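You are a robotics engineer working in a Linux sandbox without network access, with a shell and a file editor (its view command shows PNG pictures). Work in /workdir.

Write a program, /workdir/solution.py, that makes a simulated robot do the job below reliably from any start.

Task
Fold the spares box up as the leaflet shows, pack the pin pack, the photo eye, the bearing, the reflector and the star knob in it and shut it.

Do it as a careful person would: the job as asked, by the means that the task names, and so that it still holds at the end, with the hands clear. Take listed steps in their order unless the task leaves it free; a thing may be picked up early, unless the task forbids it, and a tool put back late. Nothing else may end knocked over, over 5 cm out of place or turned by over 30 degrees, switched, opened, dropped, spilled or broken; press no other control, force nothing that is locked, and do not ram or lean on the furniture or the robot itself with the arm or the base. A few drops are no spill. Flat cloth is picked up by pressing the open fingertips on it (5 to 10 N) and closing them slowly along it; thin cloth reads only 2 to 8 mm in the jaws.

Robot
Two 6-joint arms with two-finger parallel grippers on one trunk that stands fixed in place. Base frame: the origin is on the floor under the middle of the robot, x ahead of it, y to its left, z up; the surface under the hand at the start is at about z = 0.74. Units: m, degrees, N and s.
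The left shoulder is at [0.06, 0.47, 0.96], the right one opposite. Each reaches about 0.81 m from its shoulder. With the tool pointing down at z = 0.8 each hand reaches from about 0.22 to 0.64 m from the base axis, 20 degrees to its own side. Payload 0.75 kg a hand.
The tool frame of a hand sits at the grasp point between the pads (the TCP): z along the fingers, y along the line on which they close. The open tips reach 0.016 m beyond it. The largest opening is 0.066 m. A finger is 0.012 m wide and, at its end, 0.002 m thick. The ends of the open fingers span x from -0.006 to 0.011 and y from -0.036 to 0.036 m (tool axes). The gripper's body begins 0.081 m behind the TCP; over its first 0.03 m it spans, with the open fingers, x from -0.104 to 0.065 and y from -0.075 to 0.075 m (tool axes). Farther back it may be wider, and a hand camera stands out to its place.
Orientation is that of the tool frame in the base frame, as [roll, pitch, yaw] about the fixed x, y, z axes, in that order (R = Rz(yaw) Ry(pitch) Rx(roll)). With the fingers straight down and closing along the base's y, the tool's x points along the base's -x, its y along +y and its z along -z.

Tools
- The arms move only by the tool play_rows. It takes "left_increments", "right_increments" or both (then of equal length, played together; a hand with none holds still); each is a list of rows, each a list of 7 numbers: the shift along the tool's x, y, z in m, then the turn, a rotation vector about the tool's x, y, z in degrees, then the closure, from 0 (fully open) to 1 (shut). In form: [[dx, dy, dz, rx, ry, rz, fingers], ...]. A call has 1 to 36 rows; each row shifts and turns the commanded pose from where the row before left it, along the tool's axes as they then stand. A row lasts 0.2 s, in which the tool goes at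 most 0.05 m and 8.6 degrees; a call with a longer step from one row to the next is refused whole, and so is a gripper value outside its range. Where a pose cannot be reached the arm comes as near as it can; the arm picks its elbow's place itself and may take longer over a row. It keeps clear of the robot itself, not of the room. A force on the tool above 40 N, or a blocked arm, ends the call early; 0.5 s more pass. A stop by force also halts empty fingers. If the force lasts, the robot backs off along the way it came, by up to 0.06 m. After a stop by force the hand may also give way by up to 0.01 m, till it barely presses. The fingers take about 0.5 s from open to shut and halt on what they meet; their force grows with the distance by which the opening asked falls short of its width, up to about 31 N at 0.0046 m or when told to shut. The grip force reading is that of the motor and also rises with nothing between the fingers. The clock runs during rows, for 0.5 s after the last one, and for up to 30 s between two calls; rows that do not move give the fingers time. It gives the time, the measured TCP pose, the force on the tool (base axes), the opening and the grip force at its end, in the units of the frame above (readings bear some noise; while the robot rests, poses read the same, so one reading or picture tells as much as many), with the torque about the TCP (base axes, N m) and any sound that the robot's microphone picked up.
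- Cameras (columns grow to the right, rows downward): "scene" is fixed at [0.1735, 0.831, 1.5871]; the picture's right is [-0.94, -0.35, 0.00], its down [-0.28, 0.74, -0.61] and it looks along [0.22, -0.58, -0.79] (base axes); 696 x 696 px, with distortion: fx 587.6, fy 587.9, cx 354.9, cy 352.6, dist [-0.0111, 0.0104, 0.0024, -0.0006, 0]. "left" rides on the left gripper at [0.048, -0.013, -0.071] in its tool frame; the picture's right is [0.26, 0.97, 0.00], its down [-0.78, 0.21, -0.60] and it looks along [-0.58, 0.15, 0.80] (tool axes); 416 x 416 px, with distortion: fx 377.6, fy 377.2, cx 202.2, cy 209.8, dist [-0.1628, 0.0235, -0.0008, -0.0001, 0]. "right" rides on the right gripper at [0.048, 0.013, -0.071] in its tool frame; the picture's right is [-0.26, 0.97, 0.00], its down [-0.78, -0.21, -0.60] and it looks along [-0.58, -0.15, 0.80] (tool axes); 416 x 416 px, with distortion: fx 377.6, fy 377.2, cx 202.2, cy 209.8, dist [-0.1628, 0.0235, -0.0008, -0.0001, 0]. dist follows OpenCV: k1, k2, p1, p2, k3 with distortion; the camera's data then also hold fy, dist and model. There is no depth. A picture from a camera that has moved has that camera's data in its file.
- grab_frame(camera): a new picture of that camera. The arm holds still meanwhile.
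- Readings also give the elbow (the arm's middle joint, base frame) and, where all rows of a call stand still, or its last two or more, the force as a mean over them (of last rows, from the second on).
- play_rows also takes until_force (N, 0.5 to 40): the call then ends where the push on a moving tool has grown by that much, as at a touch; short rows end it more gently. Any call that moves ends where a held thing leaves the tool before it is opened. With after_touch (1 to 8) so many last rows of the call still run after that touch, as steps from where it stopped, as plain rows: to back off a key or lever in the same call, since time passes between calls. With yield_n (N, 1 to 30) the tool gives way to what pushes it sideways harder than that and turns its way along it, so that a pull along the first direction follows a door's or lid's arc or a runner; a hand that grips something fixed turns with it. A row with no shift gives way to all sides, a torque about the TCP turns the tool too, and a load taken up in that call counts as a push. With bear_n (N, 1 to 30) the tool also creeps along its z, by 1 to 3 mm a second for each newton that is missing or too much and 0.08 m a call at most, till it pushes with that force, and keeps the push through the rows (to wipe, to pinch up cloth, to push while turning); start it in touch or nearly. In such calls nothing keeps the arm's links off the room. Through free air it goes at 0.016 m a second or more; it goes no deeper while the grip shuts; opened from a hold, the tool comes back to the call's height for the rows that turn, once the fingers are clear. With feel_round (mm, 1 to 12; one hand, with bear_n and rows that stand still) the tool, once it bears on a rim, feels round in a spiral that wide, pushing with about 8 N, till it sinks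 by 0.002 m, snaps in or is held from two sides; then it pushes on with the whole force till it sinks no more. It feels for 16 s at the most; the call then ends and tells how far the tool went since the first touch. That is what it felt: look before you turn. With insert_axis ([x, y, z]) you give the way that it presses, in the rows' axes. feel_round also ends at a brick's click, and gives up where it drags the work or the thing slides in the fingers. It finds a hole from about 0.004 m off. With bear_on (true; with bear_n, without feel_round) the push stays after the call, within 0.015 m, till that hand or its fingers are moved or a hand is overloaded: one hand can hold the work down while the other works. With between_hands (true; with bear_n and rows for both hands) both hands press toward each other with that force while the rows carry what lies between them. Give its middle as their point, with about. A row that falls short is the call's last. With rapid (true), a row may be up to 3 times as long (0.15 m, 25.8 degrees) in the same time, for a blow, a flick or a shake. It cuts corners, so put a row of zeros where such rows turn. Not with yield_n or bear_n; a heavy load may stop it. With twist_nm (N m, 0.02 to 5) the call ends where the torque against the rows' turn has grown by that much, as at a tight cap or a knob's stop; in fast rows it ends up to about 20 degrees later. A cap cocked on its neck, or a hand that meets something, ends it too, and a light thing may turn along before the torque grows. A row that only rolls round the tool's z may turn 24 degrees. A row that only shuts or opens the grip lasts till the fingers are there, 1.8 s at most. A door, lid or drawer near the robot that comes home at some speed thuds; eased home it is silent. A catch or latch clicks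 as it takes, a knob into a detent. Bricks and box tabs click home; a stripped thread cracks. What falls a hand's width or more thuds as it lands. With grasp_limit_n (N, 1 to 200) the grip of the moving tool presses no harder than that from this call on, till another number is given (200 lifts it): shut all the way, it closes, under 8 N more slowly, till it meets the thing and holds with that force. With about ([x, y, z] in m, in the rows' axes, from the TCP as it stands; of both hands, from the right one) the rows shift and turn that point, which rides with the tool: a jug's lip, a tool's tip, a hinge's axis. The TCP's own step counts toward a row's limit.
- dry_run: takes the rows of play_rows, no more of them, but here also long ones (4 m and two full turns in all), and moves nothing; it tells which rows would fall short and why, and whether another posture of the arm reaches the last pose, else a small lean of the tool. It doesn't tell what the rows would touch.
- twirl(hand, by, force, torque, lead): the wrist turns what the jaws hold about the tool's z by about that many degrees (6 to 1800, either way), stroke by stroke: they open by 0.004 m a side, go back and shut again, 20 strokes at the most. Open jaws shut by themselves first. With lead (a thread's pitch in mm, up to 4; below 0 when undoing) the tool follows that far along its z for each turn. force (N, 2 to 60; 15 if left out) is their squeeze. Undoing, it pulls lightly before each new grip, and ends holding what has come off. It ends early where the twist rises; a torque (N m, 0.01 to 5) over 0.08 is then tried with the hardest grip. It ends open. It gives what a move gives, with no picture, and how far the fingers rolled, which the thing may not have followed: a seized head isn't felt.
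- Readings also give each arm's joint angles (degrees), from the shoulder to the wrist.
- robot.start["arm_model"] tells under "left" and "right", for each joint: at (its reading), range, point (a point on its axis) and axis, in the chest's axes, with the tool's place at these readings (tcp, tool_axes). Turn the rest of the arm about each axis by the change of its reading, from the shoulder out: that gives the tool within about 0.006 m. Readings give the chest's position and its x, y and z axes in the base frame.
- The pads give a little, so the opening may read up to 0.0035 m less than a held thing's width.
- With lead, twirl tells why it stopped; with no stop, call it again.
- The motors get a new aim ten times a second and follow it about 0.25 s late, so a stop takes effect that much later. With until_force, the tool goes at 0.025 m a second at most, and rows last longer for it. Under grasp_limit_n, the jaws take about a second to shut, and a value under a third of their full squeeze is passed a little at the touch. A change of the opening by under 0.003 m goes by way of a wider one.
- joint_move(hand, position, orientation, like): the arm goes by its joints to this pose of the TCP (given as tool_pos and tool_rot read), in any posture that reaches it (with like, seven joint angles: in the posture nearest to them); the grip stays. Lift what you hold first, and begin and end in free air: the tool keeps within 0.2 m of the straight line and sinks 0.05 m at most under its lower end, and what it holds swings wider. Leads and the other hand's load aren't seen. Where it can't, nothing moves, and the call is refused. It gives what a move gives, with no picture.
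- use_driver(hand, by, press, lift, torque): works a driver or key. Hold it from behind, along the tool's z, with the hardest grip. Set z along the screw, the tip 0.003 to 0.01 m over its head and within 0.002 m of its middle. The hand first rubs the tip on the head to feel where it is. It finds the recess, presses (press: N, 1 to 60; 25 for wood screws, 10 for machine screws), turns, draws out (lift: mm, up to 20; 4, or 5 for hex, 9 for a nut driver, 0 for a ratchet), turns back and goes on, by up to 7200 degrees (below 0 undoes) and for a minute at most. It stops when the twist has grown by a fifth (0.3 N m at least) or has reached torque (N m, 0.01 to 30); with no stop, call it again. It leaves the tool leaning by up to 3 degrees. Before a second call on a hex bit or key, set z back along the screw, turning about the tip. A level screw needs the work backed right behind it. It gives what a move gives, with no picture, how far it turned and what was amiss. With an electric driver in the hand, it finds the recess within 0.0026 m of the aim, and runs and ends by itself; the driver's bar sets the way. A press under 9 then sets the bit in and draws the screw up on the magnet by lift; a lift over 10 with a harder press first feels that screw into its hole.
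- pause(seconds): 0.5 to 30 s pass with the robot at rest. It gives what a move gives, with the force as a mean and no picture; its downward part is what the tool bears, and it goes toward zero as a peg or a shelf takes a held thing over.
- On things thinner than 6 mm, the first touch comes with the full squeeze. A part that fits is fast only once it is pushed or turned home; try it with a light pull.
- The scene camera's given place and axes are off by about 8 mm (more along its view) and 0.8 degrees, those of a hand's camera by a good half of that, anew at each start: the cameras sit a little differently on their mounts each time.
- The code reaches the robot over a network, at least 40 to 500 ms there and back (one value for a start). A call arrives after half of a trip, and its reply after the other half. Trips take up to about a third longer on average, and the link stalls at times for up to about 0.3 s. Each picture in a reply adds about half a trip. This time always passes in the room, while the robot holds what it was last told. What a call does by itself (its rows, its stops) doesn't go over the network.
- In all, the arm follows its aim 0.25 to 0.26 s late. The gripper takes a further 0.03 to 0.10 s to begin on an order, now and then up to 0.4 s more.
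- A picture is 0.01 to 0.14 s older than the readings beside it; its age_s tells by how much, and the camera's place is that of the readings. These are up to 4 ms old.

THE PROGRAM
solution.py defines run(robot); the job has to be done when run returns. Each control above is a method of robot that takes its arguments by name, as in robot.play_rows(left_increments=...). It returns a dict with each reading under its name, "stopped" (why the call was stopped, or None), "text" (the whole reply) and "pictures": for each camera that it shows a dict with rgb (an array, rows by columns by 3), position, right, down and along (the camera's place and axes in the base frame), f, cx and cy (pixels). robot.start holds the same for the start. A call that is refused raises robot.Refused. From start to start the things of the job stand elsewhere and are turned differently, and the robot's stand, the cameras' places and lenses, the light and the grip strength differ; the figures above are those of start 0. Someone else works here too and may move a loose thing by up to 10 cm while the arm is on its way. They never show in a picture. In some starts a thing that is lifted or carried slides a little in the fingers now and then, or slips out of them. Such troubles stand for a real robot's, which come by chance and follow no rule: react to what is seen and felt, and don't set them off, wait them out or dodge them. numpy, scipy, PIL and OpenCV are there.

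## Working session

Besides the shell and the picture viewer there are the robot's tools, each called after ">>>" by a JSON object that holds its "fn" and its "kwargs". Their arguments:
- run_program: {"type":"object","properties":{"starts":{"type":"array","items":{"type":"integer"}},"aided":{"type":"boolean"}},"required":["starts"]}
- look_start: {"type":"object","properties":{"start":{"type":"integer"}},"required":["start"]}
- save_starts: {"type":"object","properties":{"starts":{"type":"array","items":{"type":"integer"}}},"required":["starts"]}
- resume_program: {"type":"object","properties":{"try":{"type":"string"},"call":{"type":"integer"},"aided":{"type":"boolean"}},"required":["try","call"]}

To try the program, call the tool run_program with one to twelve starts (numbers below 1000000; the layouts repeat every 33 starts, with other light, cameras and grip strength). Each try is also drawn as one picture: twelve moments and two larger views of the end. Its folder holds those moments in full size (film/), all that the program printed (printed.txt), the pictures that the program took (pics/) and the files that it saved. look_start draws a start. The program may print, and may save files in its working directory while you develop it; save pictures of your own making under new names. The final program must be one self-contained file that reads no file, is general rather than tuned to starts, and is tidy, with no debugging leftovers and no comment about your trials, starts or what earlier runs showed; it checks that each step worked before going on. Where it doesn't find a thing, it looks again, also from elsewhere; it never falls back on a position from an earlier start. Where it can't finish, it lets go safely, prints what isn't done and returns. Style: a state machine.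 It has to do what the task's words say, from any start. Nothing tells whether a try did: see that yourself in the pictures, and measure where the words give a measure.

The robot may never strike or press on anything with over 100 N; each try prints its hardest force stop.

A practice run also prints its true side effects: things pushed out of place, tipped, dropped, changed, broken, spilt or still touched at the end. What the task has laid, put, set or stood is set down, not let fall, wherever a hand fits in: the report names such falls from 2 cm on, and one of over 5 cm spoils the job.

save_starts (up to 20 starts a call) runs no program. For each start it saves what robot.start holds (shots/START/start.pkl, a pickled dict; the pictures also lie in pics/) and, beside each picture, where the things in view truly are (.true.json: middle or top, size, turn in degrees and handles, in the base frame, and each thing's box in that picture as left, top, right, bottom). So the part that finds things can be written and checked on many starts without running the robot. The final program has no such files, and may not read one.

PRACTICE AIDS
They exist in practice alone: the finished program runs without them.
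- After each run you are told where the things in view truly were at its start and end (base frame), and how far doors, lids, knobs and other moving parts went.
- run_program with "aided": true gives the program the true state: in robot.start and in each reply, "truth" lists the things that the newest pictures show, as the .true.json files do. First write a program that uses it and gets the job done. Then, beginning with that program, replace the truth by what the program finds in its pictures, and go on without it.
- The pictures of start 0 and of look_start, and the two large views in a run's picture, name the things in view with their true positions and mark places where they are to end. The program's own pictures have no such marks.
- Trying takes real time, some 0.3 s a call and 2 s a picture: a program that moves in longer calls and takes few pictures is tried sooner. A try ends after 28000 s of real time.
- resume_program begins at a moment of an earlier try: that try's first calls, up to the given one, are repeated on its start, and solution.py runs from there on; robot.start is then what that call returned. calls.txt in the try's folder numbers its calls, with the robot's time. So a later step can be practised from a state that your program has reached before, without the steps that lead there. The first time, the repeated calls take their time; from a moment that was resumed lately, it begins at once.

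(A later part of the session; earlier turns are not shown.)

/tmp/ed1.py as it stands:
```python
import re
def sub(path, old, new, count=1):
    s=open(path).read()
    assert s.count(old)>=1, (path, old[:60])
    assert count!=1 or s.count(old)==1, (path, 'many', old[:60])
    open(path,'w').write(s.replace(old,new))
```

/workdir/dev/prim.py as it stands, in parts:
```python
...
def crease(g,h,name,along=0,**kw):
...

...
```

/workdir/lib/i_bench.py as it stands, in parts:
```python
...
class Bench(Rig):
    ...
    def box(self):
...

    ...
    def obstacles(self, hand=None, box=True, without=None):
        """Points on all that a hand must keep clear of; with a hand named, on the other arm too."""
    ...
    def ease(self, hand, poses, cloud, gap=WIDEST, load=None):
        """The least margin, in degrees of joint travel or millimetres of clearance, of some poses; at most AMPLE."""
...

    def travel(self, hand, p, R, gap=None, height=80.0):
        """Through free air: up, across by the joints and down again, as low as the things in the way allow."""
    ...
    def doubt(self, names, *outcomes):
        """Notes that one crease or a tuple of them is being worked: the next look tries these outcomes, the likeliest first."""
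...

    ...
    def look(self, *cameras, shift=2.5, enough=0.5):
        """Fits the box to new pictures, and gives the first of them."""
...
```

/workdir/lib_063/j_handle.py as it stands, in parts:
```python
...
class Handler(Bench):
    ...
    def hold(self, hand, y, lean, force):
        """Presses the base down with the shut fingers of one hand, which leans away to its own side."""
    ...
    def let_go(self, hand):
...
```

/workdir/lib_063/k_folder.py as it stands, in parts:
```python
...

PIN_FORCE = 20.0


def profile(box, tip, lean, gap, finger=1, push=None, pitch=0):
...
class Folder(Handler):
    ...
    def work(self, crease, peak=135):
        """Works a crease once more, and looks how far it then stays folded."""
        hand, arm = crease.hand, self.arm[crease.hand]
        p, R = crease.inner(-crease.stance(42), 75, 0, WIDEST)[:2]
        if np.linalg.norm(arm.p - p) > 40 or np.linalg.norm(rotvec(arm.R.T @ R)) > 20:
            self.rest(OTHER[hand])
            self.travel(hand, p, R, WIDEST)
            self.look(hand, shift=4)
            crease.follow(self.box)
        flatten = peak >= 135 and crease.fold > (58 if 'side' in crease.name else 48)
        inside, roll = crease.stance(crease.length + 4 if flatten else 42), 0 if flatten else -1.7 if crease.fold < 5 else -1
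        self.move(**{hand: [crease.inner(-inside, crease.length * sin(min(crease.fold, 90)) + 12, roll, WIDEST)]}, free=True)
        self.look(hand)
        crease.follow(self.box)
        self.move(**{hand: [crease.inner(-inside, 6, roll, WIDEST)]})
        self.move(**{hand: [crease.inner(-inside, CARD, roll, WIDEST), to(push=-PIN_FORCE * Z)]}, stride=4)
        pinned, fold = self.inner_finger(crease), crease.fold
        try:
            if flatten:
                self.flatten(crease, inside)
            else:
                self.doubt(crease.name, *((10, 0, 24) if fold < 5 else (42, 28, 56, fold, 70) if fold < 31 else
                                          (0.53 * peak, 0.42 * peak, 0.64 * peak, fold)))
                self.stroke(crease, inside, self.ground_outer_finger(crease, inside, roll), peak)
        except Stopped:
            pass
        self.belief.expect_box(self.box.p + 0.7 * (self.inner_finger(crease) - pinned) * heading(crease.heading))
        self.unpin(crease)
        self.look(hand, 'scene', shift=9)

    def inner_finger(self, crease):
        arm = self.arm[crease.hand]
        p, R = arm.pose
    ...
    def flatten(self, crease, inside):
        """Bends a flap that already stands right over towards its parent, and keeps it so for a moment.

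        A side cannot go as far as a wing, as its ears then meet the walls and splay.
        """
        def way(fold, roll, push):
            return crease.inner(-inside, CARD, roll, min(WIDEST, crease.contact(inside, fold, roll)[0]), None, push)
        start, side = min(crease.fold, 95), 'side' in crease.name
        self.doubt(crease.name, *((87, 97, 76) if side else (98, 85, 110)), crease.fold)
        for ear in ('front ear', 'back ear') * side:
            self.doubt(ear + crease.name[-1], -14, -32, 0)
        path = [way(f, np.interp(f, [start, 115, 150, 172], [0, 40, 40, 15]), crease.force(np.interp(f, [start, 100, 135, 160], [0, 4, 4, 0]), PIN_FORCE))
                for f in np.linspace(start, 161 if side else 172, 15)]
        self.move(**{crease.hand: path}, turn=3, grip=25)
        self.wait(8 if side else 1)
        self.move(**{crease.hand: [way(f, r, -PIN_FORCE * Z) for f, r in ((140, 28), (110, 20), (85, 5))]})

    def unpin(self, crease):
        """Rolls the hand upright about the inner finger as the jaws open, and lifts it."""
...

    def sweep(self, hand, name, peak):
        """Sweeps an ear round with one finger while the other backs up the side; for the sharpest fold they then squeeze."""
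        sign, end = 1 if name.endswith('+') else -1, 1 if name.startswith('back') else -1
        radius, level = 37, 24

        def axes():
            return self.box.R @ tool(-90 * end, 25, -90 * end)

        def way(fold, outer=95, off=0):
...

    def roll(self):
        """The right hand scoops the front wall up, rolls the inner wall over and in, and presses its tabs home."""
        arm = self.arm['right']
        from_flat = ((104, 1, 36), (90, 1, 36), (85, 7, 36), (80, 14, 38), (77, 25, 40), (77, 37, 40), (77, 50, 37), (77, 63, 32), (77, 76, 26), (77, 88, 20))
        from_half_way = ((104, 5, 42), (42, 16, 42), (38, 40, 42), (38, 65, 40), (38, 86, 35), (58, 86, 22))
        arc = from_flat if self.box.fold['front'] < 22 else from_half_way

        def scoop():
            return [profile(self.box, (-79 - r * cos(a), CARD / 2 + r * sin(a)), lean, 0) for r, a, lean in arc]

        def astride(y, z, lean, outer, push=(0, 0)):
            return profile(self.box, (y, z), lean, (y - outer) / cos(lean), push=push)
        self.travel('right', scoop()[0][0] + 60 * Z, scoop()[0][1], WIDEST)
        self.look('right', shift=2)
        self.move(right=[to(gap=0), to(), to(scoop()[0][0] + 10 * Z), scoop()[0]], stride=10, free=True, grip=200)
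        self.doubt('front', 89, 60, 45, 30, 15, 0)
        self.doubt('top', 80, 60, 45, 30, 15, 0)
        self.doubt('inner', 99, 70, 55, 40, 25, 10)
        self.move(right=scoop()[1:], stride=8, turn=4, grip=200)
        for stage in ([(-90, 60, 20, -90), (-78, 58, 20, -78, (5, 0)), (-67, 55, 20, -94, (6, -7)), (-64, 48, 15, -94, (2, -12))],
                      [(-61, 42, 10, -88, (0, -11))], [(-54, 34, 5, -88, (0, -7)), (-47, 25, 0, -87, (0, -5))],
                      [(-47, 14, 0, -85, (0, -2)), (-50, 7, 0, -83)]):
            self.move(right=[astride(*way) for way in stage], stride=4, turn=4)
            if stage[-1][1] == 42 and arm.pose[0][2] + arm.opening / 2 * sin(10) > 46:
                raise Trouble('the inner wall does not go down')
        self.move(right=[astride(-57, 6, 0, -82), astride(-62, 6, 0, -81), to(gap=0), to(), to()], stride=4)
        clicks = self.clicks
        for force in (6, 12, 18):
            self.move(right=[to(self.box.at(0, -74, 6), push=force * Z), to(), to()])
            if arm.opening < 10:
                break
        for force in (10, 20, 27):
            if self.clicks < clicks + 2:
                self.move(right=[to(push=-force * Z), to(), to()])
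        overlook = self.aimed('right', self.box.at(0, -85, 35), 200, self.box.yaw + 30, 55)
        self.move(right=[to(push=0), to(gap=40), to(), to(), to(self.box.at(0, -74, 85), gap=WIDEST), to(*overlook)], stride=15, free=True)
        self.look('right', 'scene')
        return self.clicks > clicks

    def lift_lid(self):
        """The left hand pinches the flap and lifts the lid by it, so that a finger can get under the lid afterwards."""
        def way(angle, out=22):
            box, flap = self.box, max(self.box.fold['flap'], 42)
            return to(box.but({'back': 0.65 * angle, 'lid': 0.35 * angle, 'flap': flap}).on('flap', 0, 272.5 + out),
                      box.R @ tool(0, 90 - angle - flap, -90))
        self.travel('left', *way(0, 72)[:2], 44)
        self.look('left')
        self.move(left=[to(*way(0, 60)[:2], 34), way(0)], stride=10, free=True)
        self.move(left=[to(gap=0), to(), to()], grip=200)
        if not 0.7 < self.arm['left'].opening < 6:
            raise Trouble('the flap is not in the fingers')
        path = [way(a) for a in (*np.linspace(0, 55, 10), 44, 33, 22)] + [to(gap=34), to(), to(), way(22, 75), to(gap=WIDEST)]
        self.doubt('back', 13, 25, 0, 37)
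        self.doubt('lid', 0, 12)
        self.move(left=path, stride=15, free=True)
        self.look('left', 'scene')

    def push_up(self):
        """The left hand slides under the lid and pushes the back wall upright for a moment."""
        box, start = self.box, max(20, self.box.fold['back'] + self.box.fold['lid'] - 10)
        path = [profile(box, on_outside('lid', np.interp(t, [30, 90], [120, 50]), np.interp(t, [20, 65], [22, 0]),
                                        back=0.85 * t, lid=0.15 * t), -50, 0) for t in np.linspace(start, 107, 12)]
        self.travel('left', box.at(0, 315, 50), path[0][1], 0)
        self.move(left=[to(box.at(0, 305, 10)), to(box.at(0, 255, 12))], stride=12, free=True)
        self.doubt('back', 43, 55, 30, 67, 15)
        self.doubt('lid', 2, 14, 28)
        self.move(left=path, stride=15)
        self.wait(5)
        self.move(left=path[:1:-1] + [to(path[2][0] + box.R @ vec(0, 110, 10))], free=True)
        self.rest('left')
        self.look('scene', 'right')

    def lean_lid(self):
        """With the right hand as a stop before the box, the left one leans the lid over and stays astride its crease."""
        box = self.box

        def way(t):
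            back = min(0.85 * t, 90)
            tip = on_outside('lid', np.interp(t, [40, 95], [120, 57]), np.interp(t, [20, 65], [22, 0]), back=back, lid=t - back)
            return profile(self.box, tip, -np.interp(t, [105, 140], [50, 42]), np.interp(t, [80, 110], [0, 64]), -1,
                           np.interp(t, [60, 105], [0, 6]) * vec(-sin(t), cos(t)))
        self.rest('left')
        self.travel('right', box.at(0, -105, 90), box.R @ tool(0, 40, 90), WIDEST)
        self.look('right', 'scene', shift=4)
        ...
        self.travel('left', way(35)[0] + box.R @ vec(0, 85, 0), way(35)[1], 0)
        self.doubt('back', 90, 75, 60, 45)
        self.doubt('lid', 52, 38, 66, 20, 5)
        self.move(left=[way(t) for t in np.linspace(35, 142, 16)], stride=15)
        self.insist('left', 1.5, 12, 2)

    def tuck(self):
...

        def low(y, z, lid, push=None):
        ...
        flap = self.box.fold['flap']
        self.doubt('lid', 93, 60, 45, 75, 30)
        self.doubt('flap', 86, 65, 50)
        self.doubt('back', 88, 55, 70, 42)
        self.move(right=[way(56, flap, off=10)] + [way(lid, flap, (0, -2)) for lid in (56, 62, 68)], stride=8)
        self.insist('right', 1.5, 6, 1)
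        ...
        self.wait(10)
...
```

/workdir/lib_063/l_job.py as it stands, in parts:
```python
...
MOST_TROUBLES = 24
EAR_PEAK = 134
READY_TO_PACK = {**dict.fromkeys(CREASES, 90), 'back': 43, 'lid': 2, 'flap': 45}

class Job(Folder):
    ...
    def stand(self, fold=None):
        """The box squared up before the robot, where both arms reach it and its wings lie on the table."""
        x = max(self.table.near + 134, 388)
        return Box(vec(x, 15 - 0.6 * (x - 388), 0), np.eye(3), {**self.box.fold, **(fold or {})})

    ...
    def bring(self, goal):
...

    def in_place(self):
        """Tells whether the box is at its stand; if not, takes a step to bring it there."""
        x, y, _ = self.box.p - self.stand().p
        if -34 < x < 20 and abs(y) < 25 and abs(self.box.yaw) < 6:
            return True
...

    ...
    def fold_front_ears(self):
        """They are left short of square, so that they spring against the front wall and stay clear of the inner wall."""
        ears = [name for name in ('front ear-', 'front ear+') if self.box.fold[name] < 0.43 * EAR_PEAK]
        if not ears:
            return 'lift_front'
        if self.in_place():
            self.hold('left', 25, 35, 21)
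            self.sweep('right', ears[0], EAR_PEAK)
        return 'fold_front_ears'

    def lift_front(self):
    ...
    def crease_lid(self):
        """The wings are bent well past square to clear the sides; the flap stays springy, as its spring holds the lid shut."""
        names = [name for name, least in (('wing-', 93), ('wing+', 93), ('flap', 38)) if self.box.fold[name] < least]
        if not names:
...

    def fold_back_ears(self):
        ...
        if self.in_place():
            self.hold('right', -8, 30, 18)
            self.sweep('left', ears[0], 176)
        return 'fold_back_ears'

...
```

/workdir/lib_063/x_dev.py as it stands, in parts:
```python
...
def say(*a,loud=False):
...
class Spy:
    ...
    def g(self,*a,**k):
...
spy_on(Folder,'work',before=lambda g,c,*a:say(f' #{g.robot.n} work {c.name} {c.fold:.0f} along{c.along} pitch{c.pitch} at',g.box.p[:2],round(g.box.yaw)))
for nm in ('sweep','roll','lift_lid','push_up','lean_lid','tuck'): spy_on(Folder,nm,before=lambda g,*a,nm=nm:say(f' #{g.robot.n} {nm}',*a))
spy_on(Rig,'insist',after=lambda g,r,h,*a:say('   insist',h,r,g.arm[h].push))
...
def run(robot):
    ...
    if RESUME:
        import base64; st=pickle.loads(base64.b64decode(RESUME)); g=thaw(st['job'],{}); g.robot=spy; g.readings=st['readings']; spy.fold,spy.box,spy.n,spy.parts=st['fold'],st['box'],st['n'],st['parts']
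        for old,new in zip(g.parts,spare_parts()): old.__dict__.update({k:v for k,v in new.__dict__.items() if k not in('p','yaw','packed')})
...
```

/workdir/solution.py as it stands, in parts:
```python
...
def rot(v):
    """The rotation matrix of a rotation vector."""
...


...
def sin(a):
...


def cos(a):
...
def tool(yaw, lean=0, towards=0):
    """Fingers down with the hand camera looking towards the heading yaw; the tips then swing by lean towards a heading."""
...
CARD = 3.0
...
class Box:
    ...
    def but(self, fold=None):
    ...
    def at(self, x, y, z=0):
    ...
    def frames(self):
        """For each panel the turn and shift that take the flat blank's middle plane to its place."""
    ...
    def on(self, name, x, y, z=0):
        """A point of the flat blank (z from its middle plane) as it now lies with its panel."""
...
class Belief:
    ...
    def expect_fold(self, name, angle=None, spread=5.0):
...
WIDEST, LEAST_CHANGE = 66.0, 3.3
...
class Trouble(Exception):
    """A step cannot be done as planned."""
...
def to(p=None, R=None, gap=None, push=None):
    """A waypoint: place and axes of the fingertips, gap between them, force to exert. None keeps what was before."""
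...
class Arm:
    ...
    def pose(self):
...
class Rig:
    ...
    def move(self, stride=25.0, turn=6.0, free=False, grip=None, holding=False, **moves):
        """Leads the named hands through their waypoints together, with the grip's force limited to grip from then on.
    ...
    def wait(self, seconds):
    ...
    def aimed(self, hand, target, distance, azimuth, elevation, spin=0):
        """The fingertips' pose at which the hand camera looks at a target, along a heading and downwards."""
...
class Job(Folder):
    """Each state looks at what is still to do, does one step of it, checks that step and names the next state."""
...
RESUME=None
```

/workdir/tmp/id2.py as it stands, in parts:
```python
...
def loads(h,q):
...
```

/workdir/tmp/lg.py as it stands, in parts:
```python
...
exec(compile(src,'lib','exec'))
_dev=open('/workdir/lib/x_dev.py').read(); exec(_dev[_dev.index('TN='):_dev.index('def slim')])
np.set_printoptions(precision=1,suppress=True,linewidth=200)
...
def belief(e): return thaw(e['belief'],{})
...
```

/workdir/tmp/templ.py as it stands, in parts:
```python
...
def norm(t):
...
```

```bash
cd /workdir; cat > /tmp/e2.py <<'EOF'
exec(open('/tmp/ed1.py').read())
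B='lib/i_bench.py'; K='lib/k_folder.py'; L='lib/l_job.py'; H='lib/j_handle.py'
sub(K,"""        self.unpin(crease)
        self.look(hand, 'scene', shift=9)
""","""        self.unpin(crease)
        self.look(hand, 'scene', shift=9)
        if fold >= 5 and self.box.fold[crease.name] < 22:
            self.belief.expect_fold(crease.name, 0, 0.2)
""")
s=open(K).read()
a=s.index("    def sweep(self, hand, name, peak):"); b=s.index("    def roll(self):")
s=s[:a]+'''    def ear_grip(self, name, pitches, fold, side=None, above=0):
        """The pose that pinches a front ear. While it turns, its side is tilted out, which lifts its tip over the grooves."""
        sign, wall = 1 if name.endswith('+') else -1, 'side' + name[-1]
        p = self.box.but({wall: side or 83, name: fold}).on(name, sign * (106.5 + above), -112)
        axes = self.box.but({wall: side or 89, name: fold}).frames()[name][0] @ np.c_[-sign * Y, Z, -sign * X]
        return p, axes @ rot(np.interp(fold, [70, 165], pitches) * Y)

    def plan_ear(self, name):
        """The hand's pitch at the start and the end of a front ear's turn, with the margin that this leaves."""
        cloud = self.obstacles('right', box=False)

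        def margin(pitches):
            poses = [self.ear_grip(name, pitches, fold) for fold in np.linspace(-10, EAR_PEAK, 12)]
            return self.ease('right', poses + [self.ear_grip(name, pitches, fold, 89, 45) for fold in (-10, 100)], cloud, 10)
        return max(((margin(pitches) - np.abs(pitches).sum() / 20, pitches) for pitches in ((0, 0), (0, 10), (10, 10), (-10, -10), (-10, 10))))

    def turn_ear(self, name, pitches, seconds):
        """Pinches a front ear, turns it right over about its crease, keeps it so for some seconds and leads it back."""
        def lying(above):
            return self.ear_grip(name, pitches, max(self.box.fold[name], -10), self.box.fold['side' + name[-1]], above)
        self.travel('right', *lying(45), WIDEST)
        self.look('right', shift=2)
        self.move(right=[to(*lying(32), 44), to(*lying(0))], stride=10, free=True)
        self.move(right=[to(gap=0), to(), to()], grip=200)
        start = max(self.box.fold[name], -10)
        self.doubt(name, 82, 65, 97, 45, start)
        if not 0.7 < self.arm['right'].opening < 6:
            raise Trouble('the ear is not in the fingers')
        self.move(right=[to(*self.ear_grip(name, pitches, fold)) for fold in np.linspace(start, EAR_PEAK, 23)], turn=8)
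        self.wait(seconds)
        self.move(right=[to(*self.ear_grip(name, pitches, fold)) for fold in np.linspace(EAR_PEAK, 100, 9)]
                  + [to(gap=30), to(), to(), to(*self.ear_grip(name, pitches, 100, 89, 45))], turn=8, stride=12, free=True)
        self.look_at_front()

    def look_at_front(self):
        self.travel('right', *self.aimed('right', self.box.at(0, -85, 30), 225, self.box.yaw + 55, 55), WIDEST)
        self.look('right', 'scene')

    def ear_sweep(self, name, fold, outer=95, off=0):
        """The waypoint with one finger on a back ear's outer face, or so far off it, and the other outside its side."""
        x, y = 89.5 - 37 * sin(fold) + (10 + off) * cos(fold), 76 + 37 * cos(fold) + (10 + off) * sin(fold)
        outer = max(outer, x)
        return to(self.box.at((1 if name.endswith('+') else -1) * (x + outer) / 2, y, 24), self.box.R @ tool(-90, 25, -90), outer - x)

    def sweep(self, name):
        """Sweeps a back ear round with one finger while the other backs up the side, and then squeezes it against the side."""
        sign = 1 if name.endswith('+') else -1
        p, R = self.ear_sweep(name, min(self.box.fold[name], 85))[:2]
        self.travel('left', p + 55 * Z, R, WIDEST)
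        self.look('left', shift=2)
        start = min(self.box.fold[name], 85)
        p, R, gap, _ = self.ear_sweep(name, start, off=7 if start > 20 else 13)
        self.move(left=[to(p + 45 * Z, R, gap), to(), to(), to(p)], stride=10, free=True, grip=200)
        if self.arm['left'].pose[0][2] > p[2] + 6:
            self.doubt(name, start, start - 20, start + 20)
            raise Trouble('the fingers came down on the ear')
        self.doubt(name, 98, 82, 112, 60, start)
        path = [self.ear_sweep(name, fold, np.interp(fold, [110, 150], [95, 91])) for fold in np.linspace(start, 150, 16)]
        self.move(left=path + [to(self.box.at(sign * 85.5, 41, 24), gap=0), to(), to()], stride=8)
        self.wait(4)
        self.move(left=[to(gap=22), to(), to()])
        overlook = self.aimed('left', self.box.at(sign * 50, 85, 25), 190, self.box.yaw - 90, 55)
        self.move(left=[to(self.arm['left'].p + 48 * Z), to(*overlook, WIDEST)], stride=15, free=True)
        self.look('left', 'scene')

'''+s[b:]
open(K,'w').write(s)
sub(K,"PIN_FORCE = 20.0\n","PIN_FORCE = 20.0\nEAR_PEAK = 164\n")
sub(K,"""        self.doubt('front', 89, 60, 45, 30, 15, 0)
        self.doubt('top', 80, 60, 45, 30, 15, 0)
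        self.doubt('inner', 99, 70, 55, 40, 25, 10)
        self.move(right=scoop()[1:], stride=8, turn=4, grip=200)
""","""        self.doubt(('front', 'top', 'inner'), (89, 80, 99), (50, 50, 47), (51, 31, 69), (50, 20, 40), (42, 5, 20), (22, 4, 15), (3, 2, 12))
        self.move(right=scoop()[1:], stride=8, turn=4, grip=200)
        if self.arm['left'].pose[0][2] > CARD + 6:
            raise Trouble('the box tips up instead of the front wall')
""")
sub(K,"""        overlook = self.aimed('right', self.box.at(0, -85, 35), 200, self.box.yaw + 30, 55)
        self.move(right=[to(push=0), to(gap=40), to(), to(), to(self.box.at(0, -74, 85), gap=WIDEST), to(*overlook)], stride=15, free=True)
        self.look('right', 'scene')
""","""        self.move(right=[to(push=0), to(gap=40), to(), to(), to(self.box.at(0, -74, 85), gap=WIDEST)], stride=15, free=True)
        self.look_at_front()
""")
sub(K,"""        self.doubt('back', 13, 25, 0, 37)
        self.doubt('lid', 0, 12)
""","""        self.doubt(('back', 'lid'), (13, 0), (25, 0), (0, 0), (37, 2), (10, 12), (0, 15))
""")
sub(K,"""        self.doubt('back', 43, 55, 30, 67, 15)
        self.doubt('lid', 2, 14, 28)
""","""        self.doubt(('back', 'lid'), (44, 3), (56, 3), (30, 3), (15, 2), (40, 18), (25, 25))
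""")
sub(K,"""        self.doubt('back', 90, 75, 60, 45)
        self.doubt('lid', 52, 38, 66, 20, 5)
""","""        self.doubt(('back', 'lid'), (90, 52), (90, 38), (90, 66), (103, 25), (75, 45), (55, 25), (45, 5))
""")
sub(K,"""        self.doubt('lid', 93, 60, 45, 75, 30)
        self.doubt('flap', 86, 65, 50)
        self.doubt('back', 88, 55, 70, 42)
""","""        self.doubt(('back', 'lid', 'flap'), (88, 93, 86), (88, 75, 70), (85, 60, 60), (70, 50, 55), (50, 45, 55), (45, 30, 50), (85, 60, 0))
""")
sub(L,"EAR_PEAK = 134\n","")
sub(L,"15 - 0.6 * (x - 388)","2 - 0.85 * (x - 388)")
sub(L,"""        ears = [name for name in ('front ear-', 'front ear+') if self.box.fold[name] < 0.43 * EAR_PEAK]
        if not ears:
            return 'lift_front'
        if self.in_place():
            self.hold('left', 25, 35, 21)
            self.sweep('right', ears[0], EAR_PEAK)
        return 'fold_front_ears'
""","""        ears = [name for name in ('front ear-', 'front ear+') if self.box.fold[name] < 72]
        if not ears:
            self.let_go('left')
            return 'lift_front'
        if self.in_place():
            self.hold('left', 70, 35, 20)
            margin, pitches = self.plan_ear(ears[0])
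            if margin > 0:
                self.turn_ear(ears[0], pitches, 1.5 if self.box.fold[ears[0]] < 55 else 5)
            else:
                self.bring(self.stand())
        return 'fold_front_ears'
""")
sub(L,"""        if self.in_place():
            self.let_go('left')
            self.work(crease)
""","""        if self.in_place():
            self.work(crease)
""")
sub(L,"""            self.hold('left', 25, 35, 21)
            clicked""","""            self.hold('left', 5, 43, 21)
            clicked""")
sub(L,"(('wing-', 93), ('wing+', 93), ('flap', 38))","(('wing-', 90), ('wing+', 90), ('flap', 38))")
sub(L,"""            self.hold('right', -8, 30, 18)
            self.sweep('left', ears[0], 176)
""","""            self.hold('right', -8, 30, 18)
            self.sweep(ears[0])
""")
sub(L,"if -34 < x < 20 and abs(y) < 25 and abs(self.box.yaw) < 6:","if -9 < x < 20 and abs(y) < 25 and abs(self.box.yaw) < 6:")
sub(K,"self.wait(8 if side else 1)","self.wait(8 if side else 4)")
sub('lib/x_dev.py',"('sweep','roll',","('turn_ear','sweep','roll',")
sub('lib/x_dev.py',"import base64; st=pickle.loads(base64.b64decode(RESUME));","import base64; st=min((pickle.loads(base64.b64decode(r)) for r in RESUME.split()),key=lambda st:abs(st['readings']['time']-robot.start['time'])/100+np.linalg.norm(np.subtract(st['readings']['left_tool_pos'],robot.start['left_tool_pos']))+np.linalg.norm(np.subtract(st['readings']['right_tool_pos'],robot.start['right_tool_pos']))); say('resumed',st['n'],st['readings']['time'],robot.start['time']);")
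sub('mk','''echo "RESUME='$(base64 -w0 runs/$R.pkl)'" >> solution.py''','''echo "RESUME='$(for r in ${R//,/ }; do base64 -w0 runs/$r.pkl; echo -n ' '; done)'" >> solution.py''')
EOF
python /tmp/e2.py; cat mk | tail -3; ./mk; tmp/fall 0 7 14 3; cat /tmp/f/log7.txt | grep -v look | tail -40 | cut -c1-150
```

```text
cat lib/[a-w]_*.py lib/x_dev.py $E > solution.py; echo "STOP=$S" >> solution.py
if [ -n "$R" ]; then echo "RESUME='$(for r in ${R//,/ }; do base64 -w0 runs/$r.pkl; echo -n ' '; done)'" >> solution.py; else echo "RESUME=None" >> solution.py; fi
python -c "import ast;ast.parse(open('solution.py').read())"
              ~~~~~^^^^^^^^^^^^^^^
              ~~~~~^^^^^^^^^^^^^^^
              ~~~~~^^^^^^^^^^^^^^^
              ~~~~~^^^^^^^^^^^^^^^
    if after: after(self,r,*a,**k)
    if after: after(self,r,*a,**k)
    if after: after(self,r,*a,**k)
    if after: after(self,r,*a,**k)
    self.believe(best, views)
    self.believe(best, views)
    self.believe(best, views)
    self.believe(best, views)
    self.look('right', 'scene')
    self.look('right', 'scene')
    self.look('right', 'scene')
    self.look('right', 'scene')
    self.look_at_front()
    self.look_at_front()
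    self.look_at_front()
    self.look_at_front()
    ~~~~~~~~~^^^^^^^^^^^^^^^^^^
    ~~~~~~~~~^^^^^^^^^^^^^^^^^^
    ~~~~~~~~~^^^^^^^^^^^^^^^^^^
    ~~~~~~~~~^^^^^^^^^^^^^^^^^^
    ~~~~~~~~~~~~^^^^^^^^^^^^^
    ~~~~~~~~~~~~^^^^^^^^^^^^^
    ~~~~~~~~~~~~^^^^^^^^^^^^^
    ~~~~~~~~~~~~^^^^^^^^^^^^^
    ~~~~~~~~~~~~~~~~~~^^
    ~~~~~~~~~~~~~~~~~~^^
    ~~~~~~~~~~~~~~~~~~^^
    ~~~~~~~~~~~~~~~~~~^^
  File " | END #270 t=282 
  File " | END #282 t=320 
  File " | END #286 t=334 
  File " | END #292 t=312 
  File "solution.py", line 1271, in look
  File "solution.py", line 1271, in look
  File "solution.py", line 1271, in look
  File "solution.py", line 1271, in look
  File "solution.py", line 1754, in look_at_front
  File "solution.py", line 1754, in look_at_front
  File "solution.py", line 1754, in look_at_front
  File "solution.py", line 1754, in look_at_front
  File "solution.py", line 2255, in g
  File "solution.py", line 2255, in g
  File "solution.py", line 2255, in g
  File "solution.py", line 2255, in g
0 rows 1669 pics 56 shifts 4 carry 1 drag 0 line 1818, in roll
3 rows 1408 pics 55 shifts 3 carry 1 drag 0 line 1818, in roll
7 rows 1560 pics 57 shifts 5 carry 1 drag 0 line 1818, in roll
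14 rows 1602 pics 56 shifts 4 carry 1 drag 0 line 1818, in roll
 #68 work side- 42 along0 pitch0 at [455.6 303.3] 20
 #85 work side- 72 along0 pitch0 at [455.1 303.1] 20
 #96 work side+ 0 along0 pitch0 at [455.1 303.1] 20
 #119 work side+ 10 along0 pitch0 at [458.8 304.5] 20
 #137 work side+ 42 along0 pitch0 at [462.5 305.8] 20
 #154 work side+ 72 along0 pitch0 at [463. 306.] 20
#165 t=147 [2s cpu 2] fold_front_ears
 #165 take pin pack [358.  54.] right [65. 15.  0.]
   down [ 492. -262.    0.]
 #177 take photo eye [ 530. -134.] right [342.  15.   0.]
   down [ 590. -192.    0.]
 #188 take bearing [476.  -2.] right [48.4 15.   0. ]
   down [ 366. -262.    0.]
 #199 take star knob [447. -80.] right [45.2 15.   0. ]
   down [ 590. -276.    0.]
 #210 carry from [463. 306.] 20 to [428. -32.]
 #224 turn_ear front ear- (-10, -10) 1.5
 #234 turn_ear front ear+ (0, 10) 1.5
#245 t=256 [3s cpu 3] lift_front
 #245 work inner 0 along0 pitch0 at [428. -32.] 0
#269 t=275 [3s cpu 3] roll_front
 #275 roll
.py", line 1818, in roll
    ~~~~~~~~~~~~~~~~~~^^
    ~~~~~~~~~^^^^^^^^^^^^^^^^^^
    self.believe(best, views)
    ~~~~~~~~~~~~^^^^^^^^^^^^^
  File "solution.py", line 2255, in g
    if after: after(self,r,*a,**k)
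              ~~~~~^^^^^^^^^^^^^^^
  File "solution.py", line 2264, in <lambda>
    spy_on(Bench,'believe',after=lambda g,r,b,v:(believed(g,b,v),assist(g)),before=lambda g,b,v:setattr(g,'_u',list(g.unsure)))
                                                 ~~~~~~~~^^^^^^^
  File "solution.py", line 2259, in believed
                                                                                                                                   ~~~~~~~~^^^^^^^^^^^
  File "solution.py", line 2259, in <genexpr>
                                                                                                                                                     ~
KeyError: ('front', 'top', 'inner')

END #292 t=312 real 3s cpu 3s roll_front {'survey': 1, 'calibrate': 2, 'make_room': 2, 'fold_sides': 9, 'fold_front_ears': 8, 'lift_front': 2, 'roll_f
```

```bash
cd /workdir; cat > /tmp/e3.py <<'EOF'
exec(open('/tmp/ed1.py').read())
L='lib/l_job.py'
sub('lib/x_dev.py',"setattr(g,'_u',list(g.unsure))","setattr(g,'_u',[k for o in g.unsure.values() for k in o[0]])")
sub(L,"""    def in_place(self):
        \"\"\"Tells whether the box is at its stand; if not, takes a step to bring it there.\"\"\"""","""    def in_place(self, nearer=34):
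        \"\"\"Tells whether the box is at its stand, or at most so much nearer; if not, takes a step to bring it there.\"\"\"""")
sub(L,"if -9 < x < 20","if -nearer < x < 20")
sub(L,"""        if self.in_place():
            self.hold('right', -8, 30, 18)
            self.sweep(""","""        if self.in_place(9):
            self.hold('right', -8, 30, 18)
            self.sweep(""")
EOF
python /tmp/e3.py; ./mk; tmp/fall; ls runs/063_start3/ck* runs/063_start10/ck* runs/063_start16/ck* | tr '\n' ' '
```

```text
0 rows 3206 pics 128 shifts 4 carry 1 drag 0 END #612 t=641 
1 rows 3194 pics 129 shifts 5 carry 1 drag 0 END #618 t=639 
2 rows 3179 pics 131 shifts 4 carry 2 drag 0 END #618 t=636 
3 rows 2942 pics 127 shifts 3 carry 1 drag 0 packing the parts: there is no way to move the reflector | END #598 t=588 
4 rows 3042 pics 127 shifts 3 carry 1 drag 0 END #596 t=608 
5 rows 3222 pics 129 shifts 5 carry 1 drag 0 END #618 t=644 
6 rows 3069 pics 130 shifts 3 carry 2 drag 0 END #604 t=614 
7 rows 3103 pics 129 shifts 5 carry 1 drag 0 END #618 t=621 
8 rows 3410 pics 128 shifts 4 carry 1 drag 0 END #621 t=682 
9 rows 2984 pics 127 shifts 3 carry 1 drag 0 END #596 t=597 
10 rows 2982 pics 128 shifts 4 carry 1 drag 0 END #605 t=596 
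11 rows 3104 pics 130 shifts 3 carry 2 drag 0 END #603 t=621 
12 rows 3057 pics 130 shifts 3 carry 2 drag 0 packing the parts: there is no way to move the pin pack | END #609 t=611 
13 rows 3048 pics 128 shifts 4 carry 1 drag 0 END #606 t=610 
14 rows 3162 pics 128 shifts 4 carry 1 drag 0 END #608 t=632 
15 rows 3106 pics 131 shifts 4 carry 2 drag 0 END #615 t=621 
16 rows 2976 pics 128 shifts 4 carry 1 drag 0 END #606 t=595 
17 rows 3308 pics 129 shifts 5 carry 1 drag 0 END #620 t=662 
18 rows 3101 pics 128 shifts 4 carry 1 drag 0 END #609 t=620 
19 rows 3049 pics 129 shifts 5 carry 1 drag 0 END #616 t=610 
20 rows 3023 pics 127 shifts 3 carry 1 drag 0 END #596 t=605 
21 rows 2945 pics 127 shifts 3 carry 1 drag 0 END #595 t=589 
22 rows 2971 pics 128 shifts 4 carry 1 drag 0 END #606 t=594 
23 rows 2906 pics 129 shifts 3 carry 1 drag 1 END #599 t=581 
24 rows 2999 pics 128 shifts 4 carry 1 drag 0 END #606 t=600 
25 rows 3166 pics 132 shifts 5 carry 2 drag 0 END #626 t=633 
26 rows 2930 pics 130 shifts 3 carry 2 drag 0 END #603 t=586 
27 rows 3194 pics 128 shifts 4 carry 1 drag 0 END #611 t=639 
28 rows 2963 pics 127 shifts 3 carry 1 drag 0 END #594 t=593 
29 rows 3302 pics 128 shifts 4 carry 1 drag 0 END #618 t=660 
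30 rows 3079 pics 132 shifts 5 carry 2 drag 0 END #625 t=616 
31 rows 3012 pics 128 shifts 4 carry 1 drag 0 END #606 t=602 
32 rows 3173 pics 129 shifts 5 carry 1 drag 0 END #619 t=635 
runs/063_start10/ck_0.pkl runs/063_start10/ck_104.pkl runs/063_start10/ck_114.pkl runs/063_start10/ck_125.pkl runs/063_start10/ck_137.pkl runs/063_start10/ck_148.pkl runs/063_start10/ck_159.pkl runs/063_start10/ck_168.pkl runs/063_start10/ck_177.pkl runs/063_start10/ck_18.pkl runs/063_start10/ck_184.pkl runs/063_start10/ck_192.pkl runs/063_start10/ck_204.pkl runs/063_start10/ck_208.pkl runs/063_start10/ck_215.pkl runs/063_start10/ck_223.pkl runs/063_start10/ck_232.pkl runs/063_start10/ck_239.pkl runs/063_start10/ck_247.pkl runs/063_start10/ck_256.pkl runs/063_start10/ck_263.pkl runs/063_start10/ck_271.pkl runs/063_start10/ck_280.pkl runs/063_start10/ck_287.pkl runs/063_start10/ck_29.pkl runs/063_start10/ck_295.pkl runs/063_start10/ck_3.pkl runs/063_start10/ck_304.pkl runs/063_start10/ck_311.pkl runs/063_start10/ck_319.pkl runs/063_start10/ck_328.pkl runs/063_start10/ck_335.pkl runs/063_start10/ck_343.pkl runs/063_start10/ck_48.pkl runs/063_start10/ck_58.pkl runs/063_start10/ck_67.pkl runs/063_start10/ck_78.pkl runs/063_start10/ck_9.pkl runs/063_start10/ck_94.pkl runs/063_start16/ck_0.pkl runs/063_start16/ck_10.pkl runs/063_start16/ck_103.pkl runs/063_start16/ck_117.pkl runs/063_start16/ck_128.pkl runs/063_start16/ck_138.pkl runs/063_start16/ck_147.pkl runs/063_start16/ck_159.pkl runs/063_start16/ck_170.pkl runs/063_start16/ck_182.pkl runs/063_start16/ck_19.pkl runs/063_start16/ck_197.pkl runs/063_start16/ck_208.pkl runs/063_start16/ck_218.pkl runs/063_start16/ck_227.pkl runs/063_start16/ck_238.pkl runs/063_start16/ck_250.pkl runs/063_start16/ck_261.pkl runs/063_start16/ck_265.pkl runs/063_start16/ck_274.pkl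 runs/063_start16/ck_286.pkl runs/063_start16/ck_290.pkl runs/063_start16/ck_297.pkl runs/063_start16/ck_3.pkl runs/063_start16/ck_308.pkl runs/063_start16/ck_317.pkl runs/063_start16/ck_329.pkl runs/063_start16/ck_333.pkl runs/063_start16/ck_340.pkl runs/063_start16/ck_348.pkl runs/063_start16/ck_360.pkl runs/063_start16/ck_364.pkl runs/063_start16/ck_37.pkl runs/063_start16/ck_371.pkl runs/063_start16/ck_379.pkl runs/063_start16/ck_388.pkl runs/063_start16/ck_395.pkl runs/063_start16/ck_403.pkl runs/063_start16/ck_412.pkl runs/063_start16/ck_419.pkl runs/063_start16/ck_427.pkl runs/063_start16/ck_439.pkl runs/063_start16/ck_54.pkl runs/063_start16/ck_70.pkl runs/063_start16/ck_87.pkl runs/063_start3/ck_0.pkl runs/063_start3/ck_10.pkl runs/063_start3/ck_102.pkl runs/063_start3/ck_111.pkl runs/063_start3/ck_122.pkl runs/063_start3/ck_134.pkl runs/063_start3/ck_145.pkl runs/063_start3/ck_157.pkl runs/063_start3/ck_169.pkl runs/063_start3/ck_178.pkl runs/063_start3/ck_187.pkl runs/063_start3/ck_19.pkl runs/063_start3/ck_194.pkl runs/063_start3/ck_202.pkl runs/063_start3/ck_211.pkl runs/063_start3/ck_218.pkl runs/063_start3/ck_226.pkl runs/063_start3/ck_235.pkl runs/063_start3/ck_242.pkl runs/063_start3/ck_250.pkl runs/063_start3/ck_259.pkl runs/063_start3/ck_266.pkl runs/063_start3/ck_274.pkl runs/063_start3/ck_283.pkl runs/063_start3/ck_290.pkl runs/063_start3/ck_298.pkl runs/063_start3/ck_3.pkl runs/063_start3/ck_307.pkl runs/063_start3/ck_314.pkl runs/063_start3/ck_322.pkl runs/063_start3/ck_331.pkl runs/063_start3/ck_338.pkl runs/063_start3/ck_346.pkl runs/063_start3/ck_35.pkl runs/063_start3/ck_355.pkl runs/063_start3/ck_45.pkl runs/063_start3/ck_54.pkl runs/063_start3/ck_65.pkl runs/063_start3/ck_82.pkl runs/063_start3/ck_92.pkl 
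```

```bash
cd /workdir; for s in 3 10 16; do grep -E "carry|take|sweep|t=" runs/063_start$s/log.txt | sed -n '/fold_front_ears/,/sweep/p' | head -8 | cut -c1-120; done; cat > dev/v2.py <<'EOF'

MOST_TROUBLES=5
SKIP=set()
for k,v in {'roll_front':3,'crease_lid':18,'fold_back_ears':6,'raise_back':6,'pack':14,'shut':2,'fold_front_ears':14}.items(): Job.STATES[k]=(Job.STATES[k][0],v)
EOF
./mk -r 063_start3/ck_169,063_start10/ck_159,063_start16/ck_265 -e dev/v2.py; ls -la solution.py
```

```text
#122 t=237 [510s cpu 16] fold_front_ears
 #122 take pin pack [ 423.4 -140.8] right [454.  15.   0.]
 #134 take photo eye [508.7 -56.6] right [47. 15.  0.]
 #145 take reflector [571.   19.1] left [338.  33.   0.]
 #157 take star knob [428.2   2.4] right [52.1 15.   0. ]
 #169 carry from [389.2 284.6] -20 to [396.   10.2]
 #183 sweep right front ear- 142
#194 t=390 [729s cpu 20] fold_front_ears
#125 t=269 [465s cpu 11] fold_front_ears
 #125 take photo eye [ 426.8 -176.1] right [118.  15.   0.]
 #137 take reflector [296.6  11.2] right [101.  15.   0.]
 #148 take star knob [458.6 -94.5] right [43.3 15.   0. ]
 #159 carry from [385.8 281.4] 54 to [388.  15.]
 #173 sweep right front ear- 126
#184 t=408 [666s cpu 17] fold_front_ears
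 #184 carry from [423.6  45.3] 7 to [388.  15.]
#238 t=476 [836s cpu 20] fold_front_ears
 #238 take photo eye [294.1 -42.6] right [90. 15.  0.]
 #250 take reflector [393.9 -17.9] right [112.  15.   0.]
 #261 take star knob [ 480.  -116.5] right [40.1 15.   0. ]
 #265 carry from [424.1 289. ] 27 to [388.  15.]
 #279 sweep right front ear- 142
#297 t=618 [1016s cpu 30] fold_front_ears
 #297 take pin pack [587.8 -85.2] right [116.  15. -20.]
-rw-r--r-- 1 agent agent 394244 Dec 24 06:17 solution.py
```

>>> {"fn": "resume_program", "kwargs": {"try": "063_start3", "call": 169, "aided": true}}

```text
start 3: the program ran to its end; ended at 1055 s after 355 calls; force stops 1, the hardest at 40 N; side effects: none; picture: runs/064_start3/film.png
truly, at the start (base frame, m): spares box middle [0.397, 0.282, 0.741], turned -20.0 degrees; pin pack middle [0.423, -0.139, 0.751], turned -86.0 degrees; spares box inside top [0.398, 0.283, 0.743], turned -20.0 degrees; photo eye middle [0.506, -0.06, 0.75], turned -136.0 degrees; bearing middle [0.578, -0.203, 0.748], turned 11.0 degrees; reflector middle [0.572, 0.019, 0.748], turned -24.0 degrees; star knob middle [0.427, 0.003, 0.752], turned -128.0 degrees; spares box inner wall middle [0.345, 0.138, 0.741], turned to 0.0 degrees (shut 90.0, open 0.0); spares box wall top middle [0.354, 0.162, 0.741], turned to -0.0 degrees (shut 90.0, open 0.0); spares box front wall middle [0.362, 0.186, 0.741], turned to -0.0 degrees (shut 90.0, open 0.0); spares box left front ear middle [0.259, 0.221, 0.741], turned to -0.0 degrees (shut 90.0, open 0.0); spares box right front ear middle [0.464, 0.146, 0.741], turned to -0.0 degrees (shut 90.0, open 0.0); spares box left side middle [0.295, 0.319, 0.741], turned to 0.0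 degrees (shut 90.0, open 0.0); spares box right side middle [0.5, 0.244, 0.741], turned to 0.0 degrees (shut 90.0, open 0.0); spares box back wall middle [0.432, 0.377, 0.741], turned to -0.0 degrees (shut 90.0, open 0.0); spares box left back ear middle [0.329, 0.414, 0.741], turned to 0.0 degrees (shut 90.0, open 0.0)
truly, at the end (base frame, m): spares box middle [0.389, -0.03, 0.741], turned -3.0 degrees; pin pack middle [0.334, -0.024, 0.754], turned -95.0 degrees; spares box inside top [0.389, -0.028, 0.743], turned -3.0 degrees; photo eye middle [0.376, -0.062, 0.753], turned -94.0 degrees; bearing middle [0.427, -0.064, 0.751], turned 76.0 degrees; reflector middle [0.433, -0.004, 0.751], turned -93.0 degrees; spares box left front ear middle [0.327, -0.102, 0.764], turned to 89.6 degrees (shut 90.0, open 0.0); spares box wall top middle [0.385, -0.106, 0.787], turned to 80.1 degrees (shut 90.0, open 0.0); spares box front wall middle [0.384, -0.109, 0.764], turned to 89.4 degrees (shut 90.0, open 0.0); spares box inner wall middle [0.385, -0.102, 0.766], turned to 98.8 degrees (shut 90.0, open 0.0); spares box left side middle [0.302, -0.025, 0.764], turned to 90.2 degrees (shut 90.0, open 0.0); spares box left lid wing middle [0.308, -0.021, 0.766], turned to 94.2 degrees (shut 90.0, open 0.0); spares box left back ear middle [0.332, 0.045, 0.764], turned to 98.9 degrees (shut 90.0, open 0.0); spares box lid middle [0.389, -0.024, 0.783], turned to 93.9 degrees (shut 90.0, open 0.0); spares box back wall middle [0.393, 0.05, 0.764], turned to 88.6 degrees (shut 90.0, open 0.0); spares box right lid wing middle [0.469, -0.03, 0.766], turned to 97.7 degrees (shut 90.0, open 0.0)
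truly, parts that move: spares box inner wall turns from 90 (shut) to 0 (open) degrees: 0 at the start, -0.1 to 109.8 on the way, 98.8 at the end; spares box wall top turns from 90 (shut) to 0 (open) degrees: -0 at the start, -0.1 to 97 on the way, 80.1 at the end; spares box front wall turns from 90 (shut) to 0 (open) degrees: -0 at the start, -0.2 to 90 on the way, 89.4 at the end; spares box left front ear turns from 90 (shut) to 0 (open) degrees: -0 at the start, -62.1 to 149.4 on the way, 89.6 at the end; spares box right front ear turns from 90 (shut) to 0 (open) degrees: -0 at the start, -58.4 to 152.6 on the way, 89.6 at the end; spares box left side turns from 90 (shut) to 0 (open) degrees: 0 at the start, 0 to 155.7 on the way, 90.2 at the end; spares box right side turns from 90 (shut) to 0 (open) degrees: 0 at the start, 0 to 154.5 on the way, 89.9 at the end; spares box back wall turns from 90 (shut) to 0 (open) degrees: -0 at the start, -0.3 to 91 on the way, 88.6 at the end
#441 packing the parts: the bearing is not rightly in the fingers
#524 The box is folded, packed and shut.
END #524 t=1055 real 1202s cpu 44s None {'survey': 1, 'calibrate': 2, 'make_room': 1, 'fold_sides': 10, 'fold_front_ears': 9, 'lift_front': 2, 'roll_front': 1, 'crease_lid': 11, 'fold_back_ears': 3, 'raise_back': 3, 'pack': 7, 'shut': 1}
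```

>>> {"fn": "resume_program", "kwargs": {"try": "063_start10", "call": 159, "aided": true}}

```text
start 10: the program ran to its end; ended at 1239 s after 395 calls; force stops 1, the hardest at 40 N; side effects: none; picture: runs/065_start10/film.png
truly, at the start (base frame, m): spares box middle [0.405, 0.284, 0.741], turned 56.0 degrees; pin pack middle [0.302, 0.092, 0.751], turned -173.0 degrees; spares box inside top [0.404, 0.285, 0.743], turned 56.0 degrees; photo eye middle [0.432, -0.182, 0.75], turned -62.0 degrees; bearing middle [0.612, -0.069, 0.748], turned 176.0 degrees; reflector middle [0.299, 0.006, 0.748], turned 99.0 degrees; star knob middle [0.461, -0.096, 0.752], turned -143.0 degrees; spares box left side middle [0.344, 0.194, 0.741], turned to 0.0 degrees (shut 90.0, open 0.0); spares box left back ear middle [0.26, 0.251, 0.741], turned to 0.0 degrees (shut 90.0, open 0.0); spares box back wall middle [0.321, 0.341, 0.741], turned to -0.0 degrees (shut 90.0, open 0.0); spares box left front ear middle [0.43, 0.135, 0.741], turned to -0.0 degrees (shut 90.0, open 0.0); spares box front wall middle [0.489, 0.226, 0.741], turned to -0.0 degrees (shut 90.0, open 0.0); spares box wall top middle [0.511, 0.211, 0.741], turned to -0.0 degrees (shut 90.0, open 0.0); spares box inner wall middle [0.532, 0.197, 0.741], turned to 0.0 degrees (shut 90.0, open 0.0); spares box left lid wing middle [0.183, 0.316, 0.741], turned to 0.0 degrees (shut 90.0, open 0.0); spares box right side middle [0.467, 0.374, 0.741], turned to -0.0 degrees (shut 90.0, open 0.0)
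truly, at the end (base frame, m): spares box middle [0.395, -0.002, 0.741], turned 2.0 degrees; spares box back wall middle [0.392, 0.077, 0.764], turned to 88.2 degrees (shut 90.0, open 0.0); spares box left lid wing middle [0.314, -0.002, 0.77], turned to 95.3 degrees (shut 90.0, open 0.0); spares box left side middle [0.308, -0.005, 0.764], turned to 90.6 degrees (shut 90.0, open 0.0); spares box right back ear middle [0.453, 0.072, 0.764], turned to 97.6 degrees (shut 90.0, open 0.0); spares box lid middle [0.394, 0.004, 0.787], turned to 91.3 degrees (shut 90.0, open 0.0); spares box wall top middle [0.397, -0.078, 0.787], turned to 80.4 degrees (shut 90.0, open 0.0); spares box front wall middle [0.397, -0.082, 0.764], turned to 89.4 degrees (shut 90.0, open 0.0); spares box lid flap middle [0.397, -0.07, 0.769], turned to 88.4 degrees (shut 90.0, open 0.0); spares box right lid wing middle [0.474, 0.004, 0.77], turned to 97.7 degrees (shut 90.0, open 0.0); spares box right side middle [0.481, 0.001, 0.764], turned to 89.9 degrees (shut 90.0, open 0.0)
truly, parts that move: spares box left side turns from 90 (shut) to 0 (open) degrees: 0 at the start, 0 to 154.4 on the way, 90.6 at the end; spares box left back ear turns from 90 (shut) to 0 (open) degrees: 0 at the start, -57.7 to 172 on the way, 98.3 at the end; spares box back wall turns from 90 (shut) to 0 (open) degrees: -0 at the start, -0.9 to 91 on the way, 88.2 at the end; spares box left front ear turns from 90 (shut) to 0 (open) degrees: -0 at the start, -57.7 to 144.3 on the way, 89.6 at the end; spares box front wall turns from 90 (shut) to 0 (open) degrees: -0 at the start, -0.2 to 90 on the way, 89.4 at the end; spares box wall top turns from 90 (shut) to 0 (open) degrees: -0 at the start, -0.1 to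 97 on the way, 80.4 at the end; spares box inner wall turns from 90 (shut) to 0 (open) degrees: 0 at the start, -0.1 to 107.4 on the way, 98.6 at the end; spares box left lid wing turns from 90 (shut) to 0 (open) degrees: 0 at the start, 0 to 163 on the way, 95.3 at the end
#554 The box is folded, packed and shut.
END #554 t=1238 real 1291s cpu 63s None {'survey': 1, 'calibrate': 2, 'make_room': 2, 'fold_sides': 9, 'fold_front_ears': 8, 'lift_front': 3, 'roll_front': 2, 'crease_lid': 12, 'fold_back_ears': 3, 'raise_back': 3, 'pack': 6, 'shut': 1}
```

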